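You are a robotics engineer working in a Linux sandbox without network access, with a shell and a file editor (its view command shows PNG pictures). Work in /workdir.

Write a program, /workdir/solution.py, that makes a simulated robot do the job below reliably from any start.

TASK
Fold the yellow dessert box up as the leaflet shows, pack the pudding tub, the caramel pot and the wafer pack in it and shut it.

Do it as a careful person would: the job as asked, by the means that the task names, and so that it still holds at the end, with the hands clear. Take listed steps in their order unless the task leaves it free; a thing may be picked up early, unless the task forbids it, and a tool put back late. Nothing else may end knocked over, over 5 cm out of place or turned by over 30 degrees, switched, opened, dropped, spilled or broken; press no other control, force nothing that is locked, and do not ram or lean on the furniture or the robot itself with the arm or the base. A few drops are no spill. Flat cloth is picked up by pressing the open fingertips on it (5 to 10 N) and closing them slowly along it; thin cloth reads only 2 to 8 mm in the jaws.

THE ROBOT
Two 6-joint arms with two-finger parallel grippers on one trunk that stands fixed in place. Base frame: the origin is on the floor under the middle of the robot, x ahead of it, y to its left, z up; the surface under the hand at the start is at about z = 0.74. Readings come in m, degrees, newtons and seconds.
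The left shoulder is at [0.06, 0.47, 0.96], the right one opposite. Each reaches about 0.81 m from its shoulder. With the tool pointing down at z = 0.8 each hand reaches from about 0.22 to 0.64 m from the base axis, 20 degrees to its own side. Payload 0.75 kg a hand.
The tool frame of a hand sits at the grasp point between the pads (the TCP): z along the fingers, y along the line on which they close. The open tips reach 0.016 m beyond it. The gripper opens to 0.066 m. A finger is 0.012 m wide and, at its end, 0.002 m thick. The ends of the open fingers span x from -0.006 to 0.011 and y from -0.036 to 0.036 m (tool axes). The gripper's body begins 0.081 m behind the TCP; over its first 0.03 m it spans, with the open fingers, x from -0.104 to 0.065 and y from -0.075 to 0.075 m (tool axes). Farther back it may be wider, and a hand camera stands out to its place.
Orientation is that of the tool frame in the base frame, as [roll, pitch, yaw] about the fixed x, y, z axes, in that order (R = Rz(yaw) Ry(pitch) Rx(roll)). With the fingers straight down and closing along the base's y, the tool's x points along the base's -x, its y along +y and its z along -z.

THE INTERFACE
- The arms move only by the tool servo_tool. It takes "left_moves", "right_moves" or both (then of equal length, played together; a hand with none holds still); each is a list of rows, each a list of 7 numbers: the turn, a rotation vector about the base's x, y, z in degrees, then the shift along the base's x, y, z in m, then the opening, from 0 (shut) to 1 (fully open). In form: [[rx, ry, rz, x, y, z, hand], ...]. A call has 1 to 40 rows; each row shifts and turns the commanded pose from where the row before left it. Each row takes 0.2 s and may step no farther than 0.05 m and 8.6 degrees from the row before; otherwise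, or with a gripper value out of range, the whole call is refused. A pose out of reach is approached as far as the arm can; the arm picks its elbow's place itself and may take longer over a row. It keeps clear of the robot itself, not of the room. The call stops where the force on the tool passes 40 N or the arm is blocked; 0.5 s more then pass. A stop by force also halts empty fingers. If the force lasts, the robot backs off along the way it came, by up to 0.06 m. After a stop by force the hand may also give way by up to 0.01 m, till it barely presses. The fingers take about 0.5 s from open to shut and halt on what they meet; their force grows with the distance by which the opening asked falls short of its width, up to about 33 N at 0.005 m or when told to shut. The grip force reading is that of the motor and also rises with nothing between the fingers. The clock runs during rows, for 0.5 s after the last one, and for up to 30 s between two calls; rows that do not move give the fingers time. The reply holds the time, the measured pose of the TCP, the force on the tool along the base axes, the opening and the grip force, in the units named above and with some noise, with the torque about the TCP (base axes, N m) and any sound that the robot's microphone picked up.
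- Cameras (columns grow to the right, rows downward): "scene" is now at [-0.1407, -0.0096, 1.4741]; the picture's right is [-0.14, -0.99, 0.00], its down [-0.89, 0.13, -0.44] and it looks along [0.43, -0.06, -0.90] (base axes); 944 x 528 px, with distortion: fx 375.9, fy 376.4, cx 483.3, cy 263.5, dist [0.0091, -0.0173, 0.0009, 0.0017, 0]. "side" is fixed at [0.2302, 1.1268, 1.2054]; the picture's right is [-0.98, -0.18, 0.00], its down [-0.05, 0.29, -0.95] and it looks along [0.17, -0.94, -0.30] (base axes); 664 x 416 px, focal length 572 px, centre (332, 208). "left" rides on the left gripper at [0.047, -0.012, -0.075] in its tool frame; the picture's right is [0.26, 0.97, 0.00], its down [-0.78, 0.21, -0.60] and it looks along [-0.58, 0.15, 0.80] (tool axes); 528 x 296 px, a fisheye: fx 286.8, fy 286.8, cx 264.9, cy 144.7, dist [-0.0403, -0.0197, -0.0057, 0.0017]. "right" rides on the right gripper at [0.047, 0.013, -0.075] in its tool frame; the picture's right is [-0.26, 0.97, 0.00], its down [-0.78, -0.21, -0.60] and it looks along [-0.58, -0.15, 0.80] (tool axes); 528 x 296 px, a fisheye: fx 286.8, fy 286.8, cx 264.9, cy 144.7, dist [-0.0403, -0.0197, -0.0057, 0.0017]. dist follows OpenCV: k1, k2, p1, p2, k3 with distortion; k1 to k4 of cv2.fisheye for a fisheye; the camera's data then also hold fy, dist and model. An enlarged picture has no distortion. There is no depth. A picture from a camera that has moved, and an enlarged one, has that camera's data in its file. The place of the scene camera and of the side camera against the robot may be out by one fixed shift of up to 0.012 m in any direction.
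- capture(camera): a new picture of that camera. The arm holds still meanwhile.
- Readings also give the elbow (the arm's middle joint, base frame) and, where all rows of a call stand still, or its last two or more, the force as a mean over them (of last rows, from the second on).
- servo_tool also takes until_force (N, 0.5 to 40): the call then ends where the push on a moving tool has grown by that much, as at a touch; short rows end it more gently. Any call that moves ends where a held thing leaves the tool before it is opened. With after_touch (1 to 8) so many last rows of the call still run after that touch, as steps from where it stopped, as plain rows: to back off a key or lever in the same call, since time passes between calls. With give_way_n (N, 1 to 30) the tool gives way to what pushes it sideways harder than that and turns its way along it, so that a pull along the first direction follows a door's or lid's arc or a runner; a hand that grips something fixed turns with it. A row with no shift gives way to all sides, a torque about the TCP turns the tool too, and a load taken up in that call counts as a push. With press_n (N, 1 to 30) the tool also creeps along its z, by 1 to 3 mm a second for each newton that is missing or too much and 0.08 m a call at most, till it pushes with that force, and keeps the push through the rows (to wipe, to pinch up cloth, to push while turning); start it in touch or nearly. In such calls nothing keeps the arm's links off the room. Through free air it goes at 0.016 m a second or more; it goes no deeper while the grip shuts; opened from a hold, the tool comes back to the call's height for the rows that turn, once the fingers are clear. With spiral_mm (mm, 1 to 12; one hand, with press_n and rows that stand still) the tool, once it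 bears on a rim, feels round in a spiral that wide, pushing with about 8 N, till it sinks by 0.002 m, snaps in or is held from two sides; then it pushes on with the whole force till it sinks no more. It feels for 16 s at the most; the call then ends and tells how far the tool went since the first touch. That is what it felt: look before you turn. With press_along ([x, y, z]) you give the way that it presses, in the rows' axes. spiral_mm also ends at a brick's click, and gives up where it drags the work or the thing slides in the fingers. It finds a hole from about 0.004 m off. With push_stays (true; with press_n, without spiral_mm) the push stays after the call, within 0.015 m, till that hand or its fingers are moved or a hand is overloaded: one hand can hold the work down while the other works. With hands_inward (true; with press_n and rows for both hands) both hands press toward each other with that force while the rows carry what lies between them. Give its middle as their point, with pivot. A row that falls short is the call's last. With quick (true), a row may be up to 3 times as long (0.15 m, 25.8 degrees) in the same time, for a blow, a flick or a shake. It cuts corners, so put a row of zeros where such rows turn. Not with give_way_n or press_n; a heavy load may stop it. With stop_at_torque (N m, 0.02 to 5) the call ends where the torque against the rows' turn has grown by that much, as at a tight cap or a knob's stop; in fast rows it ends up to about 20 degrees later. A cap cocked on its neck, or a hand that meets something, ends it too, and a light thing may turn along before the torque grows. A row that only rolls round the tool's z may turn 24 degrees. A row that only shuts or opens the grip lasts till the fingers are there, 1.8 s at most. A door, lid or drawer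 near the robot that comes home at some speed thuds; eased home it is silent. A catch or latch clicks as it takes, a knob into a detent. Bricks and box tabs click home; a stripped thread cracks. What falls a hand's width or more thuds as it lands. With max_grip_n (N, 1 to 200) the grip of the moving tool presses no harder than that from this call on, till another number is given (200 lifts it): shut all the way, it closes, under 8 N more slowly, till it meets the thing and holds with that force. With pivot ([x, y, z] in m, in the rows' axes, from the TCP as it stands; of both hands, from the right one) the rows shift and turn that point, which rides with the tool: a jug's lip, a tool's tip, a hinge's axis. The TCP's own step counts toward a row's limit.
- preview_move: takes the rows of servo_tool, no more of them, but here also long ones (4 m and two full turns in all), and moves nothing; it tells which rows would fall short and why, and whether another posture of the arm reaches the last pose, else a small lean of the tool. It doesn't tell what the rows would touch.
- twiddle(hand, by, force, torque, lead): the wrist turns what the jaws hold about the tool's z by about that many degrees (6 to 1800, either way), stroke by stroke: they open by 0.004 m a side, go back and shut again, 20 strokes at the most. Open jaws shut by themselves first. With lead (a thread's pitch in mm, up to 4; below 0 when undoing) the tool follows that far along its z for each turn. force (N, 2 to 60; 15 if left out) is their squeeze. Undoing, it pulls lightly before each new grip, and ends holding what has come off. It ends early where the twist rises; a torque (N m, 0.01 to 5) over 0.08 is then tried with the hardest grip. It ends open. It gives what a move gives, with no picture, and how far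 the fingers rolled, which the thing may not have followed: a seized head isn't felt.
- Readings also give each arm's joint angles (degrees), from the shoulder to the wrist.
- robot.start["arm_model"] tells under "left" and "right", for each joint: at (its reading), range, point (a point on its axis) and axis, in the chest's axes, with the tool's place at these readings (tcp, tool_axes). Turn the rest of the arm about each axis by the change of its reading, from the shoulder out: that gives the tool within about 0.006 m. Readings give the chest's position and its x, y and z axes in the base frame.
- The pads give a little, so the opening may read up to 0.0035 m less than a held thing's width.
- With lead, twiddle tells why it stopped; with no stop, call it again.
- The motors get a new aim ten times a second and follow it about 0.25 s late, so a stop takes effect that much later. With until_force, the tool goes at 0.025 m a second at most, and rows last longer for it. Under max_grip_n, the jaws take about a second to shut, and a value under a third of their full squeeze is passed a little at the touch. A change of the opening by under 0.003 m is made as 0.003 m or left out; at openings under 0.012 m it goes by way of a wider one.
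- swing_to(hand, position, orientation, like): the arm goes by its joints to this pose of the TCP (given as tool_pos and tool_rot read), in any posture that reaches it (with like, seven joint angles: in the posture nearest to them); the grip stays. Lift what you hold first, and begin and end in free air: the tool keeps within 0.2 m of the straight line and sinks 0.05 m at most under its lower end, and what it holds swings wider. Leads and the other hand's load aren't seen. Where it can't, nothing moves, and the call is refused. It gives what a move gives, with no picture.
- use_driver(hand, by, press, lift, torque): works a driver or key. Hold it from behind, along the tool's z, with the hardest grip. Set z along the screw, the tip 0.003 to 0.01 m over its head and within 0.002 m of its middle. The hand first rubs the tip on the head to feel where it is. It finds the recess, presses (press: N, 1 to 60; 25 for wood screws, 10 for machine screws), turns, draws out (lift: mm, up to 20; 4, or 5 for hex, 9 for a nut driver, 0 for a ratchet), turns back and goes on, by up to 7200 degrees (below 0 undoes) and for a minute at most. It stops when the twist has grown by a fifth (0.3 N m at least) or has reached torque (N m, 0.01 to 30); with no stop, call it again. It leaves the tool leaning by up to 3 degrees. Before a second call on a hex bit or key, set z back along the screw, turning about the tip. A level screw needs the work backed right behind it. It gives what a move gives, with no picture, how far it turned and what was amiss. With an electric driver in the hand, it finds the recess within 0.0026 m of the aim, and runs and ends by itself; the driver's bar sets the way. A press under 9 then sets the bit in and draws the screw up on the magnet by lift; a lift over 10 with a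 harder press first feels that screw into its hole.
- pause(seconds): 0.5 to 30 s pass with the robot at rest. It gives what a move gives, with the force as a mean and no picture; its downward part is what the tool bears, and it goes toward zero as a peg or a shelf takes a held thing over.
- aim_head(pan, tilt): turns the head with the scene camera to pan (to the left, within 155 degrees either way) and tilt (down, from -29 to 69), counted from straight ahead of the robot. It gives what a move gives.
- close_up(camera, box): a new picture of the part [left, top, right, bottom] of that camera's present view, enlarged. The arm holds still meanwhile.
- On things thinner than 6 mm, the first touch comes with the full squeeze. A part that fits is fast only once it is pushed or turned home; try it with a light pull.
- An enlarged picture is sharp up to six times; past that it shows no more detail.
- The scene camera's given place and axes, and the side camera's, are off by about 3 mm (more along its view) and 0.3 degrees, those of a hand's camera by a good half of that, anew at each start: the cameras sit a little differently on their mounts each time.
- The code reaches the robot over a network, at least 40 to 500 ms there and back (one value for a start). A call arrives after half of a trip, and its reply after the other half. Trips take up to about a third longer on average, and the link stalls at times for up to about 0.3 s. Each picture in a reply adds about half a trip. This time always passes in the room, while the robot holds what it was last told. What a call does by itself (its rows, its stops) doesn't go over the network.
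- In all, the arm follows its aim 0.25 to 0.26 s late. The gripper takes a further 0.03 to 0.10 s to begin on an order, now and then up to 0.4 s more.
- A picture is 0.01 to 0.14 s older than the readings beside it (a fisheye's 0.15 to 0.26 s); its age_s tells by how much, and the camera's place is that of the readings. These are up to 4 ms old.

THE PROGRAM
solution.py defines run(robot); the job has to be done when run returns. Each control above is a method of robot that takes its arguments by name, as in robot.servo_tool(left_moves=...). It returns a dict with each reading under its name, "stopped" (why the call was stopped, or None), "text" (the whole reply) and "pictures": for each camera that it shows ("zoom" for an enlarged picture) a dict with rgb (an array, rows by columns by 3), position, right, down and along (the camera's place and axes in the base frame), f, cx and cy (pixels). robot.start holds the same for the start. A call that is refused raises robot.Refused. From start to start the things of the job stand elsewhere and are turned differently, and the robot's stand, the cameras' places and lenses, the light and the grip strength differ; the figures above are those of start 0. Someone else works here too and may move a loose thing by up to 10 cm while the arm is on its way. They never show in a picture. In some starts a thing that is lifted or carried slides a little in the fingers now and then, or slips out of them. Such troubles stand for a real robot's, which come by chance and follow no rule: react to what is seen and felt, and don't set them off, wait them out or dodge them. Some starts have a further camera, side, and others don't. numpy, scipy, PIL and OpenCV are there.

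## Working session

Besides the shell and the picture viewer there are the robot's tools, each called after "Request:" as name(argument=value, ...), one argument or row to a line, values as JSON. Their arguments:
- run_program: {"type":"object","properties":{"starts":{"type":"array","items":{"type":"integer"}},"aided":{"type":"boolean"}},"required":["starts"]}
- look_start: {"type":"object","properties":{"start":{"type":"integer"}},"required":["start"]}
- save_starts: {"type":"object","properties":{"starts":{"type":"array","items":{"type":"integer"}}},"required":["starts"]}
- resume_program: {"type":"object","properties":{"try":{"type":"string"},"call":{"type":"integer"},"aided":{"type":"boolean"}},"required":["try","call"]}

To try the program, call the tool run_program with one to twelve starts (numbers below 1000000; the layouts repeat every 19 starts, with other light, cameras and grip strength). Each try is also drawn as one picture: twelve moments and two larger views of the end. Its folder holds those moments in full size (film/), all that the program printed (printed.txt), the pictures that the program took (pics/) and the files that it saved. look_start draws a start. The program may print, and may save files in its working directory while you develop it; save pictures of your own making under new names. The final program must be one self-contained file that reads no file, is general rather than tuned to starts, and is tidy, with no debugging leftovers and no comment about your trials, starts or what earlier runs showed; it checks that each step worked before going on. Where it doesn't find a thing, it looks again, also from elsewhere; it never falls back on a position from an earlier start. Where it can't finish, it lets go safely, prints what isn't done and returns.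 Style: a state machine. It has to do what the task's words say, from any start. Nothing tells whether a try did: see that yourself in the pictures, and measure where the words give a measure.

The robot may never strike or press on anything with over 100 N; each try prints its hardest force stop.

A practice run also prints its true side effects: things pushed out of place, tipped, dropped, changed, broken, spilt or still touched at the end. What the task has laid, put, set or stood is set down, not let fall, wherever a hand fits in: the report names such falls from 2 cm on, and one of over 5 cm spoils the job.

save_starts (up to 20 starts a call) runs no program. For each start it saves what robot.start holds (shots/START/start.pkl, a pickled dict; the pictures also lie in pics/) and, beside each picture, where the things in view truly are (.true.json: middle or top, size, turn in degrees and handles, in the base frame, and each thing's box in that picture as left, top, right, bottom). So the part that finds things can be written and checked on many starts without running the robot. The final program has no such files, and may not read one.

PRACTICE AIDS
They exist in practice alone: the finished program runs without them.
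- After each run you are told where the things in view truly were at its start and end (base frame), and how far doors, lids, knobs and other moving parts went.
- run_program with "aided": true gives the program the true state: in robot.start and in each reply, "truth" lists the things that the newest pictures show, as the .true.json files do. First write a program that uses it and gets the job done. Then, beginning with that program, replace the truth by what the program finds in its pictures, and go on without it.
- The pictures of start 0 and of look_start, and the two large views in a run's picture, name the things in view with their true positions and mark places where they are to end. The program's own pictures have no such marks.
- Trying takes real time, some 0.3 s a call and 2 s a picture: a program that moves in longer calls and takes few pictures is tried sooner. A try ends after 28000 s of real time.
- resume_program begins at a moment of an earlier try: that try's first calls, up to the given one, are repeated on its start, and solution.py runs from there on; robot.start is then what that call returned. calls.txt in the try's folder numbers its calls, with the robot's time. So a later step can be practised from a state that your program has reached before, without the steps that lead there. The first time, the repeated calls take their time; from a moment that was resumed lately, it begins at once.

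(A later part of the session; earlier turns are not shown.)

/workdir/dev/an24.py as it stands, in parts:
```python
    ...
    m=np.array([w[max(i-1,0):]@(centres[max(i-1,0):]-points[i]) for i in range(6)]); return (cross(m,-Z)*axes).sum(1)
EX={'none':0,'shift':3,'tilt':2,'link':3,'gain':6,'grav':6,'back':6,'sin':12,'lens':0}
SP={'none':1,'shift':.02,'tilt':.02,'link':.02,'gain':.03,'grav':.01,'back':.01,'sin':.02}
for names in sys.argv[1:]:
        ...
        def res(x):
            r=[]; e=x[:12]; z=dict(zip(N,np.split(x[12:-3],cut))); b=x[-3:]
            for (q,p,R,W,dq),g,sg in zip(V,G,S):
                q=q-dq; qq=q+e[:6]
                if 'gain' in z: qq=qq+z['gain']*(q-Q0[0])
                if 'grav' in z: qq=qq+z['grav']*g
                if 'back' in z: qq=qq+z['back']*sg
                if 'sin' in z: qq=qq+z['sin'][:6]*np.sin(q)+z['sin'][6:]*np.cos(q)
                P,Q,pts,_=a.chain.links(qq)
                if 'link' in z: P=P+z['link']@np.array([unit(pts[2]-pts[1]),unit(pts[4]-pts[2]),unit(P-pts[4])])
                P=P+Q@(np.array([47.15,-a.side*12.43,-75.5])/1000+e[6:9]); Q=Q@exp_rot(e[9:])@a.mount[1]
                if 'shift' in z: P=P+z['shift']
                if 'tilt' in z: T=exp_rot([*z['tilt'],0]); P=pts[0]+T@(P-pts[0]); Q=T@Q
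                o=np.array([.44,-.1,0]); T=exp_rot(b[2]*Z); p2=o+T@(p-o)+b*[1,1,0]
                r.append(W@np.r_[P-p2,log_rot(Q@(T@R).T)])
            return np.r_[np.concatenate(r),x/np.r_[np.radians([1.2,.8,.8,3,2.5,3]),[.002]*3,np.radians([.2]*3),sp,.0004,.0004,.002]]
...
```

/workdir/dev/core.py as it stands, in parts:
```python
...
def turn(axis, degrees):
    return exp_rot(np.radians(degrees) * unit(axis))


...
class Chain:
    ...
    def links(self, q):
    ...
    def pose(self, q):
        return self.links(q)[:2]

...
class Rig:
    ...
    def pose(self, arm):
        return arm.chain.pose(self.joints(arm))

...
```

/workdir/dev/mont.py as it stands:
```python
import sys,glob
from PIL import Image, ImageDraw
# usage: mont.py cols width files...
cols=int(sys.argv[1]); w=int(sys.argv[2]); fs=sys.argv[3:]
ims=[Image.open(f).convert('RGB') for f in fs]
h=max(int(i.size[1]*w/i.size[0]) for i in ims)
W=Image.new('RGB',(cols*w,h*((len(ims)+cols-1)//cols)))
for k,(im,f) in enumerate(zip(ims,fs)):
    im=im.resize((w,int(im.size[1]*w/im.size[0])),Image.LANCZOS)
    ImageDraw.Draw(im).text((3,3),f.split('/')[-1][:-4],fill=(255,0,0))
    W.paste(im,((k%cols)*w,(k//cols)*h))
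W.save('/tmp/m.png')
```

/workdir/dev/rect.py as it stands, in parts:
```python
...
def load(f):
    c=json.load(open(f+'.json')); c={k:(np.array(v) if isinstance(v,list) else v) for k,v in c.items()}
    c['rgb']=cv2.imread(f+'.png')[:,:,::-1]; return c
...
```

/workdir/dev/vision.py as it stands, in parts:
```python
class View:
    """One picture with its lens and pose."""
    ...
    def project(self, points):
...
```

```bash
cd /workdir/dev; python - <<'E'
s=open('an24.py').read()
s=s.replace("'lens':0}","'sep':5,'scale':1,'wg':1,'wsin':2,'wback':1,'shxy':2,'f':1}").replace("'sin':.02}","'sin':.02,'sep':.05,'scale':1,'wg':.05,'wsin':.05,'wback':.02,'shxy':.02,'f':.05}")
s=s.replace("                P,Q,pts,_=a.chain.links(qq)\n","""                if 'wg' in z: qq=qq+np.r_[z['wg']*(q[0]-.6),0,0,0,0,0]
                if 'wback' in z: qq=qq+np.r_[z['wback']*sg[0],0,0,0,0,0]
                P,Q,pts,_=a.chain.links(qq)
                if 'sep' in z: P=a.chain.pose(qq+np.r_[z['sep'],0])[0]
                if 'scale' in z: P=P+z['scale']*(a.chain.pose(q)[0]-P)
                if 'shxy' in z: P=P+[*z['shxy'],0]
                if 'f' in z: P=P+z['f']*[0,0,1]*(P-.756)
""")
open('an24.py','w').write(s)
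E
V="sep scale wg" python an24.py sep scale wg wback shxy shxy+tilt shift+tilt+grav shift+tilt+back shift+tilt+gain
```

```text
0 l 8 50 [-0.02 -0.06 -0.04  1.26 -0.72  0.75] [-0.37 -1.59 -0.94] | [-4.7  -1.98  2.53 -2.38 -0.45] tcp err [-0.56 -4.93  0.55]
0 r 8 68 [-0.77 -0.12 -0.1   2.43  0.83 -0.2 ] [-1.88 -1.59  1.81] | [-6.15 -2.78  1.51 -1.71 -1.53] tcp err [-3.29 -0.76  1.75]
5 l 8 91 [-1.04 -0.49 -0.41  4.37  0.31 -0.82] [0.   0.47 0.15] | [-5.43 -5.81 11.42 -6.83  0.69] tcp err [-4.92 -4.11  6.81]
5 r 8 168 [ 0.57 -0.07 -0.06 -0.54 -2.48  0.55] [0.23 0.83 0.84] | [ 2.77  0.49  1.74 -3.57  1.5 ] tcp err [4.08 7.91 0.79]
6 l 8 97 [ 0.8  -0.06 -0.09 -2.73  1.93 -3.04] [ 1.79 -0.15  0.73] | [-1.7   1.78 -6.37 -0.63 -7.07] tcp err [-4.72  6.2   1.3 ]
6 r 8 144 [ 0.51  0.12  0.06 -3.56  0.83  2.11] [-0.58  1.03 -1.93] | [ 6.44  5.34 -7.98  3.94  0.55] tcp err [ 4.67 -6.7  -0.88]
13 l 6 82 [ 0.6   0.17  0.03 -1.07 -5.83 -1.68] [  3.31  -1.54 -16.3 ] | [ 20.22  16.32 -15.44  -3.15  17.14] tcp err [ 10.26 -17.7   -1.22]
13 r 8 131 [-0.93  0.03  0.09  2.96  1.78  4.45] [-0.11 -0.5   3.12] | [-4.14 -9.08  4.94 -4.63 -4.22] tcp err [-7.52  0.83 -0.19]
15 l 8 35 [-0.32 -0.08 -0.13  1.03  1.15  0.51] [-0.02 -0.8  -0.61] | [-4.77  4.09 -5.68  1.38 -2.17] tcp err [-4.1   0.26  1.28]
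15 r 8 83 [-0.64 -0.12 -0.08  1.26  1.29 -1.98] [-1.44  0.66  2.92] | [-2.67 -5.53  4.64 -0.39 -6.34] tcp err [-0.73 -4.54  1.81]
sep 949
0 l 8 64 [-0.22 -0.19  0.14  1.25 -0.75  0.69] [-0.17 -1.91 -1.17] | [92.46] tcp err [-0.34 -3.41  0.5 ]
0 r 8 92 [-1.06 -0.29  0.08  2.39  0.84 -0.33] [-1.64 -1.56  1.2 ] | [63.16] tcp err [-1.76 -2.92  2.23]
5 l 8 118 [-1.47 -1.05  0.22  4.46  0.3  -0.98] [-0.17  0.12  1.5 ] | [169.73] tcp err [-3.8  -0.2   8.32]
5 r 8 174 [ 0.59 -0.15  0.05 -0.56 -2.51  0.55] [0.24 0.66 1.74] | [13.79] tcp err [3.74 7.66 0.74]
6 l 8 128 [ 0.7   0.07 -0.27 -2.78  1.93 -2.97] [ 1.86 -0.12 -1.15] | [67.88] tcp err [-3.7   6.73  1.4 ]
6 r 8 170 [ 0.74  0.52 -0.44 -3.58  0.91  2.23] [-0.57  0.45 -2.01] | [122.43] tcp err [ 3.89 -4.36 -1.9 ]
13 l 6 148 [ 1.99  1.39 -1.07 -1.06 -5.92 -1.61] [  3.63  -1.14 -16.65] | [180.05] tcp err [  2.31 -28.7   -6.29]
13 r 8 163 [-1.13 -0.37  0.44  2.89  1.85  4.41] [ 0.04 -0.39  1.88] | [114.94] tcp err [-8.7  -1.37  0.78]
15 l 8 50 [-0.53  0.16 -0.39  1.03  1.15  0.45] [-0.02 -1.05 -1.12] | [43.46] tcp err [-2.29  0.74  1.17]
15 r 8 100 [-0.78 -0.34  0.12  1.25  1.28 -2.07] [-1.24  0.78  1.96] | [99.] tcp err [ 0.15 -5.73  2.83]
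scale 1205
0 l 8 63 [-0.18 -0.15  0.11  1.25 -0.76  0.72] [-0.18 -2.   -1.22] | [-2.37] tcp err [-0.32 -3.71  0.38]
0 r 8 93 [-1.02 -0.22  0.03  2.37  0.8  -0.29] [-1.48 -1.55  1.01] | [-1.17] tcp err [-1.73 -2.51  1.91]
5 l 8 156 [-1.21 -0.69 -0.11  4.29  0.2  -0.75] [-0.03  0.59  1.88] | [-1.87] tcp err [-4.02 -2.48  6.95]
5 r 8 174 [ 0.59 -0.18  0.07 -0.56 -2.5   0.55] [0.22 0.64 1.87] | [0.25] tcp err [3.65 7.51 0.83]
6 l 8 131 [ 0.66  0.15 -0.3  -2.73  1.9  -3.03] [ 1.97 -0.19 -1.94] | [-1.34] tcp err [-3.37  6.68  1.03]
6 r 8 179 [ 0.74  0.31 -0.25 -3.5   0.95  2.24] [-0.74  0.95 -1.76] | [4.3] tcp err [ 3.2  -4.91 -1.04]
13 l 6 180 [ 2.38  1.43 -0.92 -0.97 -6.06 -1.79] [  4.4   -1.72 -18.31] | [-31.22] tcp err [ -0.93 -30.91  -7.42]
13 r 8 176 [-1.13 -0.17  0.27  2.84  1.78  4.44] [ 0.22 -0.26  1.45] | [-1.15] tcp err [-7.64 -1.11  0.25]
15 l 8 49 [-0.51  0.24 -0.45  1.03  1.13  0.45] [ 0.07 -1.04 -1.5 ] | [-1.1] tcp err [-2.01  0.44  1.03]
15 r 8 103 [-0.74 -0.21 -0.    1.23  1.25 -2.05] [-1.15  0.72  1.64] | [-0.65] tcp err [ 0.16 -5.2   2.2 ]
wg 1303
wback 1319
shxy 732
shxy+tilt 498
shift+tilt+grav 422
shift+tilt+back 380
shift+tilt+gain 384
```

```bash
cd /workdir/dev
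for f in e15 e21 e22 e26 e27 e29 e30; do echo "## $f"; cat $f.py; done
```

```text
## e15
def run(robot):
    b=Dev(robot); A=b.right; H=b.left
    b.stage('drag'); drag(b,b.box.x-0.038,-0.09); b.see()
    b.stage('pin'); hold(b,A,118,-133,lean=0,closing=(0,1),gap=0.064)
    b.stage('book'); scoop(b,H,('side',1),b.box.on(('side',-1),-139.7,30),36,lean=20,moment=0.25,pace=4,back=True,watch=lambda:b.see('top',H))
    b.see('down'); release(b,A); b.see('free'); park(b,A)
    b.stage('hold'); hold(b,H,-20,40)
    # friction lifts at the lid end
    b.stage('lid')
    for k in range(3):
        scoop(b,A,'back',b.box.on('flap',0,-277.4),9,tilt=(10,0,20)[k],lean=0,under=0,moment=0.12,pace=2,back=True,watch=lambda:b.see('top',A,only='B L Fl'))
    for s in NEAR,FAR:
        b.stage(f'side{s}'); scoop(b,A,('side',s),b.box.on(('side',s),s*139.7,-38),130,lean=10 if s<0 else 18,under=0.01 if s<0 else 0,watch=lambda:b.see('top',A,only='Sn Sf'))
    b.see('rest')
    b.stage('')
## e21
def run(robot):
    b=Dev.resume(robot,'024_start3',49); A=b.right; H=b.left
    for s in NEAR,FAR:
        b.stage(f'side{s}'); scoop(b,A,('side',s),b.box.on(('side',s),s*139.7,-38),150,lean=10 if s<0 else 18,under=0,press=10 if s<0 else 15,watch=lambda:b.see('top',A))
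        b.see('rest')
    b.stage('')
## e22
def run(robot):
    b=Dev.resume(robot,'034_start3',65); A=b.right; H=b.left
    for s in FAR,NEAR:
        b.stage(f'bear{s}'); fold_ear(b,A,('back ear',s),watch=lambda:b.see('top',A,cam='scene',only='Sn Sf BEn BEf'))
    b.stage('swap'); release(b,H); park(b,H); drag(b,0.405,-0.04); b.see(); hold(b,A,0,-38,lean=26,towards=(0,-1))
    for s in FAR,NEAR:
        b.stage(f'fear{s}'); fold_ear(b,H,('front ear',s),lean=22 if s>0 else 15,watch=lambda:b.see('top',H,cam='scene',only='Sn Sf FEn FEf'))
    w=lambda:b.see('top',H,only='Sn Sf FEn FEf F T I',half=0.15,cam='scene')
    b.stage('grip'); park(b,H); release(b,A); grip_side(b,A); b.see('',A)
    b.stage('raise'); raise_front(b,H,A); w()
    b.stage('roll'); roll_front(b,H,A,watch=w); w()
    b.stage('')
## e26
def run(robot):
    b=Dev.resume(robot,'047_start3',186); A=b.right; H=b.left; b.box.bends['wing',-1]=93
    w=lambda:b.see('',A,cam='scene',half=.2,P=b.box.at(0,-150,100),only='B L Fl Wn Wf')
    b.stage(f'turn'); turn_wing(b,A,FAR); w()
    b.stage(f'pinch'); pinch_wing(b,A,FAR,watch=w); w()
    b.stage('flap'); fold_flap(b,A,watch=w); w(); park(b,A); release(b,H); park(b,H); w(); b.see(); b.stage('')
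## e27
def run(robot):
    b=Dev.resume(robot,'040_start3',144); A=b.right; H=b.left
    w=lambda:b.see('',A,cam='scene',half=.18,P=b.box.at(0,-150,100),only='B L Fl Wn Wf')
    b.stage('back'); raise_back(b,A,H,watch=w); w()
    if DRY: b.box.bends.update(back=38,lid=10)
    b.stage('hold'); b.move(H,dict(force=0*Z),dict(gap=0.04,rows=3),dict(p=H.p-0.06*H.R[:,2])); w()
    hold(b,H,0,-30,lean=22,towards=(0,1),gap=0.06,force=22)
    for s in NEAR,FAR:
        w(); b.stage(f'wing{s}'); fold_wing(b,A,s,watch=w)
    w(); b.stage('flap'); fold_flap(b,A,watch=w); w(); b.stage('')
## e29
def run(robot):
    b=Dev.resume(robot,'048_start3',212); A=b.right; H=b.left
    def w():
        b.see('',H,cam='scene',half=.16,P=b.box.at(0,0,30),only='B L Fl')
        R,t=b.box.place('base'); print('    ',{k[:3]:np.round(1000*R.T@(np.array(b.seen[k]['centre'])-t)).astype(int).tolist() for k in('wafer pack','caramel pot','pudding tub') if k in b.seen})
    b.stage('slide'); hold(b,H,0,-30,lean=22,towards=(0,1),gap=0.06,force=8); slide(b,H,0.39,-0.005); release(b,H); b.move(H,dict(p=H.p+0.05*Z))
    for name,u,v,width in(('wafer pack',47,-8,.04),('caramel pot',-1,-22,.04),('pudding tub',-51,-2,.054)):
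        b.stage(name); t=b.T[name]; box=b.box; foot=np.r_[t['centre'][:2],BOARD_TOP]; b.held=name
        R=leaning(box.along(-1,0),box.along(0,1),10) if name[0]=='w' else leaning(box.along(0,1),box.along(-1,0),8)
        if name[0]=='w': yaws=[t['yaw']-90-box.yaw+k for k in(0,180)]
        else: yaws=[0,30,-30]
        R0=min((turn(Z,y)@R for y in yaws),key=lambda R0:abs(H.chain.posture(foot,R0)[0][5]-H.chain.posture(box.at(u,v),R)[0][5])+1000*H.chain.posture(foot,R0)[1])
        take(b,H,foot,R0); put(b,H,box.at(u,v,3),R,width)
        if DRY: b.T[name]=dict(t,centre=box.at(u,v,19))
    w(); b.stage('steady'); steady(b,H); w()
    w=lambda:(b.see('',A,cam='scene',half=.16,P=b.box.at(0,0,60),only='B L Fl Wn Wf'))
    rise,over,tuck,dip,home=shut_way(b.box,U=-28)
    b.stage('shut'); b.go(A,rise[0],height=0.2); b.move(A,*rise[1:],step=0.012); w()
    for k in over+tuck+dip+home:
        b.move(A,k,step=0.006,wait=1); w()
    b.move(A,dict(force=0*Z,rows=2),dict(p=A.p+0.05*Z,step=0.008)); w(); release(b,H); park(b,A); park(b,H); w(); b.see()
    b.stage('')
## e30
def run(robot):
    b=Dev.resume(robot,'050_start3',263); A=b.right; H=b.left; b.held=''
    def w():
        b.see('',A,cam='scene',half=.16,P=b.box.at(0,0,60),only='B L Fl')
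        if not DRY: print('      L',b.err(H))
    b.stage('rim'); press_rim(b,H,lean=35,force=10)
    b.stage('flap'); fold_flap(b,A); w()
    b.stage('raise'); raise_lid(b,A,watch=w); w()
    b.stage('free'); b.move(H,dict(force=0*Z,rows=2),dict(p=H.p+0.04*Y+0.025*Z)); w()
    b.stage('tuck'); tuck(b,H,A,watch=w)
    b.box.bends.update(lid=90,flap=90); b.stage('home'); box=b.box; b.move(H,dict(p=H.p+0.03*Z)); hold(b,H,0,48,lean=25,towards=(0,1),gap=0.05,force=15,height=51); w()
    b.move(A,dict(force=0*Z,rows=2),dict(p=A.p-0.05*A.R[:,2])); w(); release(b,H); w(); park(b,A); park(b,H); w(); b.see()
    b.stage('')
```

```bash
cd /workdir/dev; python mont.py 2 800 ../runs/052_start{0,5,6,13}/pics/005_scene.png ../runs/052_start{5,6,13,15}/pics/007_zoom.png
```

```text
(no output)
```

View /tmp/m.png

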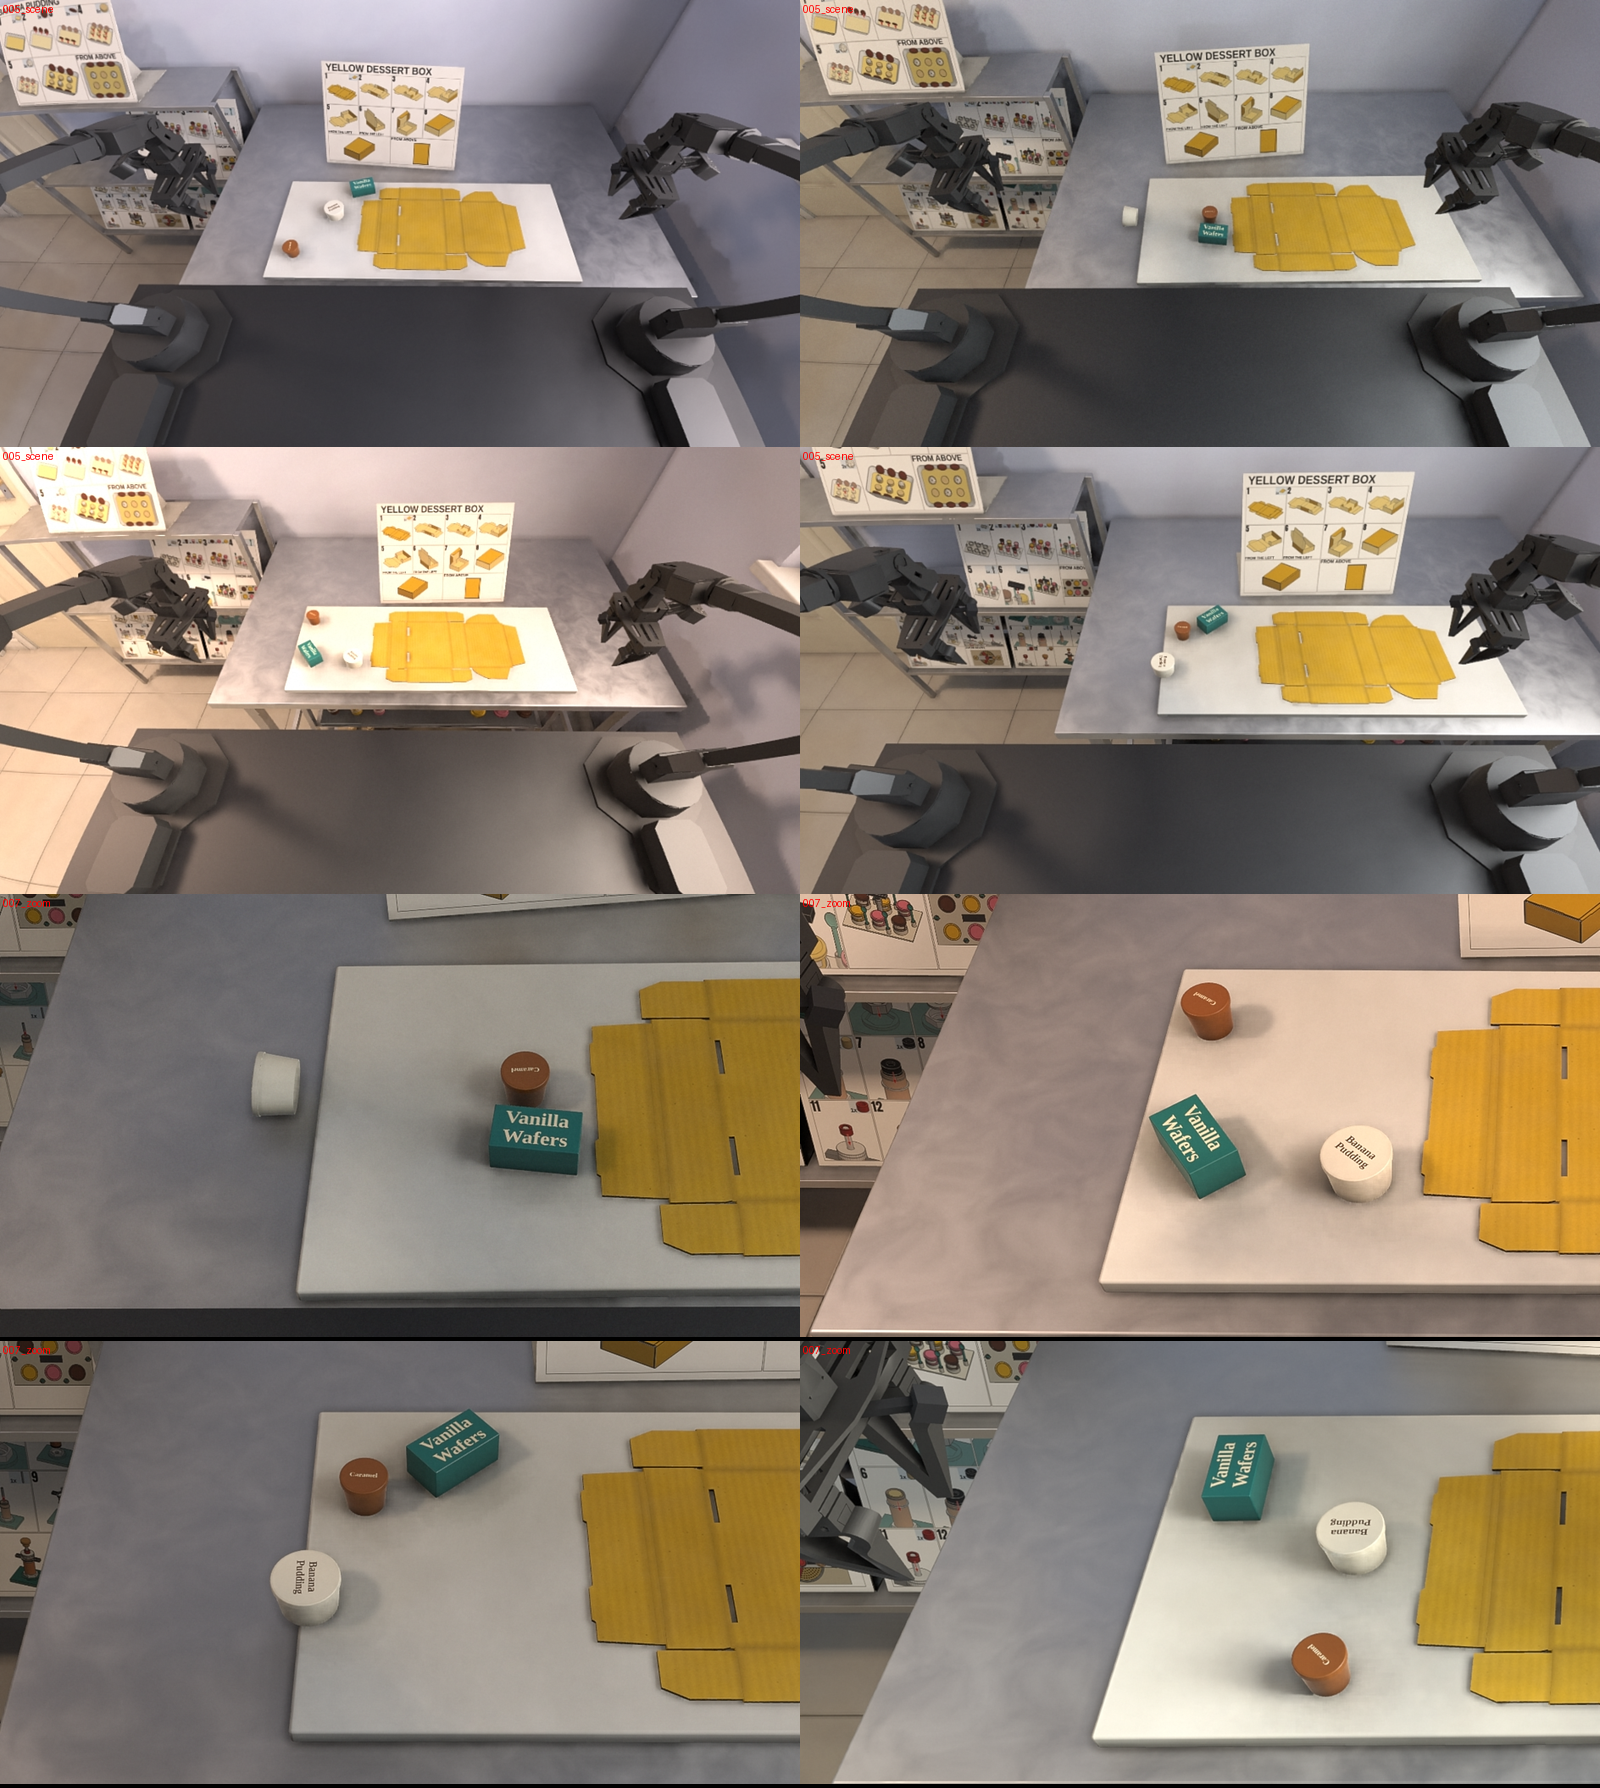

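```bash
cd /workdir/dev; python - <<'E'
import json,glob
for s in range(19):
    T={}
    for f in glob.glob(f'/workdir/shots/{s}/pics/*.true.json'): T.update({t['name']:t for t in json.load(open(f))['things']})
    if s==0: print([ (k,v) for k,v in T.items() if 'box ' not in k])
    b=T['yellow dessert box']['centre']
    print(s,b[:2],' '.join(f"{k[:7]}={[round(1000*(c-o)) for c,o in zip(t.get('centre',t.get('top')),(b[0],b[1],.756))]}/{t.get('yaw')}" for k,t in T.items() if 'box' not in k))
E
```

```text
[('yellow dessert box', {'name': 'yellow dessert box', 'centre': [0.397, -0.026, 0.757], 'size': [0.183, 0.133, 0.003], 'yaw': 180.0, 'tilt': 0, 'foot_top_z': [0.756, 0.759], 'box': [2, -75, 132, 96]}), ('pudding tub', {'name': 'pudding tub', 'centre': [0.434, 0.217, 0.772], 'size': [0.054, 0.054, 0.033], 'yaw': -55.0, 'tilt': 0, 'foot_top_z': [0.756, 0.789], 'box': [197, 65, 249, 119]}), ('caramel pot', {'name': 'caramel pot', 'centre': [0.306, 0.31, 0.772], 'size': [0.04, 0.04, 0.033], 'yaw': 4.0, 'tilt': 0, 'foot_top_z': [0.756, 0.789], 'box': [323, -13, 370, 31]}), ('wafer pack', {'name': 'wafer pack', 'centre': [0.524, 0.146, 0.772], 'size': [0.07, 0.04, 0.032], 'yaw': -74.0, 'tilt': 0, 'foot_top_z': [0.756, 0.788], 'box': [145, 120, 190, 161]}), ('white prep board', {'name': 'white prep board', 'centre': [0.397, -0.028, 0.748], 'size': [0.8, 0.33, 0.016], 'yaw': -90.0, 'tilt': 0, 'foot_top_z': [0.74, 0.756], 'box': [-30, -134, 430, 183]})]
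0 [0.397, -0.026] pudding=[37, 243, 16]/-55.0 caramel=[-91, 336, 16]/4.0 wafer p=[127, 172, 16]/-74.0 white p=[0, -2, -8]/-90.0
1 [0.442, -0.135] pudding=[-102, 292, 16]/-145.0 caramel=[127, 320, 16]/-88.0 wafer p=[2, 235, 16]/-139.0 white p=[0, -2, -8]/-91.0
2 [0.442, -0.164] pudding=[-105, 343, 16]/-54.0 caramel=[61, 231, 16]/-61.0 wafer p=[24, 367, 16]/122.0 white p=[0, -1, -8]/-90.0
3 [0.445, -0.038] pudding=[-138, 185, 16]/-135.0 caramel=[123, 277, 16]/138.0 wafer p=[-36, 263, 16]/167.0 white p=[0, -2, -8]/-89.0
4 [0.437, -0.106] pudding=[-56, 246, 16]/100.0 caramel=[30, 291, 16]/122.0 wafer p=[106, 360, 16]/-172.0 white p=[0, -2, -8]/-89.0
5 [0.395, -0.222] pudding=[17, 433, 9]/1.0 caramel=[13, 226, 16]/91.0 wafer p=[-44, 217, 16]/-97.0 white p=[0, -2, -8]/-90.0
6 [0.497, -0.063] pudding=[-71, 217, 16]/-130.0 caramel=[91, 359, 16]/57.0 wafer p=[-52, 343, 16]/-143.0 white p=[0, -1, -8]/-90.0
7 [0.432, -0.17] pudding=[-147, 322, 16]/169.0 caramel=[120, 223, 16]/-151.0 wafer p=[-62, 355, 16]/-141.0 white p=[0, -1, -8]/-89.0
8 [0.44, -0.095] pudding=[-127, 311, 16]/-112.0 caramel=[-36, 217, 16]/0.0 wafer p=[-11, 353, 16]/-105.0 white p=[0, -2, -8]/-90.0
9 [0.4, -0.078] pudding=[-120, 266, 16]/103.0 caramel=[154, 288, 16]/-40.0 wafer p=[72, 342, 16]/-11.0 white p=[0, -2, -8]/-90.0
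10 [0.432, -0.169] pudding=[-18, 254, 16]/38.0 caramel=[153, 307, 16]/-140.0 wafer p=[34, 355, 16]/133.0 white p=[0, -2, -8]/-89.0
11 [0.4, -0.128] pudding=[-38, 231, 16]/132.0 caramel=[55, 373, 16]/68.0 wafer p=[-52, 333, 16]/177.0 white p=[0, -2, -8]/-90.0
12 [0.441, -0.172] pudding=[-93, 375, 16]/-140.0 caramel=[-74, 254, 16]/-20.0 wafer p=[-155, 283, 16]/85.0 white p=[0, -2, -8]/-89.0
13 [0.45, -0.278] pudding=[-48, 391, 16]/-178.0 caramel=[57, 351, 16]/-94.0 wafer p=[98, 278, 16]/-50.0 white p=[0, -2, -8]/-90.0
14 [0.387, -0.207] pudding=[75, 371, 16]/-69.0 caramel=[-41, 374, 16]/179.0 wafer p=[-63, 308, 16]/-174.0 white p=[0, -2, -8]/-88.0
15 [0.443, 0.005] pudding=[4, 227, 16]/92.0 caramel=[-117, 231, 16]/46.0 wafer p=[72, 334, 16]/1.0 white p=[0, -1, -8]/-90.0
16 [0.441, -0.11] pudding=[-87, 319, 16]/73.0 caramel=[128, 227, 16]/-13.0 wafer p=[111, 324, 16]/165.0 white p=[0, -2, -8]/-90.0
17 [0.442, -0.246] pudding=[-127, 171, 16]/85.0 caramel=[-53, 374, 16]/145.0 wafer p=[26, 384, 16]/-125.0 white p=[0, -2, -8]/-91.0
18 [0.493, -0.149] pudding=[-76, 224, 16]/164.0 caramel=[-82, 371, 16]/12.0 wafer p=[-5, 254, 16]/97.0 white p=[0, -1, -8]/-91.0
```

```bash
cd /workdir/dev; python - <<'E'
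import pickle
exec(''.join(open(f).read() for f in('core.py','model.py','vision.py'))); np.set_printoptions(precision=3,suppress=True)
for s,pix in ((0,dict(bl=(325,163),br=(458,170),tl=(322,60),tr=(463,68))),(5,dict(bl=(1162-800,163),br=(1303-800,156),tl=(1155-800,52),tr=(1309-800,43)))):
    st,bx,L=pickle.load(open(f'/workdir/runs/052_start{s}/cal.pkl','rb')); v=View.__new__(View); v.__dict__.update(L['wide'])
    k=v.size[0]/800
    # rectangle: foot middle x,y, yaw, lean, width, height(aspect A-size)
    def corners(x):
        R=turn(Z,x[2])@turn(Y,x[3]); return np.array([x[0],x[1],.742])+np.array([[0,x[4]/2,0],[0,-x[4]/2,0],[0,x[4]/2,x[5]],[0,-x[4]/2,x[5]]])@R.T
    f=least_squares(lambda x:(v.project(corners(x))-k*np.array(list(pix.values()))).ravel(),[.63,0,0,20,.4,.3]); print(s,f.x,f.cost,corners(f.x))
E
```

```text
0 [ 0.648  0.066 -3.93  39.662  0.44   0.311] 7.950172787989975 [[ 0.663  0.285  0.742]
 [ 0.633 -0.154  0.742]
 [ 0.861  0.272  0.982]
 [ 0.831 -0.167  0.982]]
5 [ 0.657 -0.076  4.219 34.643  0.434  0.31 ] 5.381664906028036 [[ 0.641  0.14   0.742]
 [ 0.673 -0.293  0.742]
 [ 0.816  0.153  0.997]
 [ 0.848 -0.28   0.997]]
```

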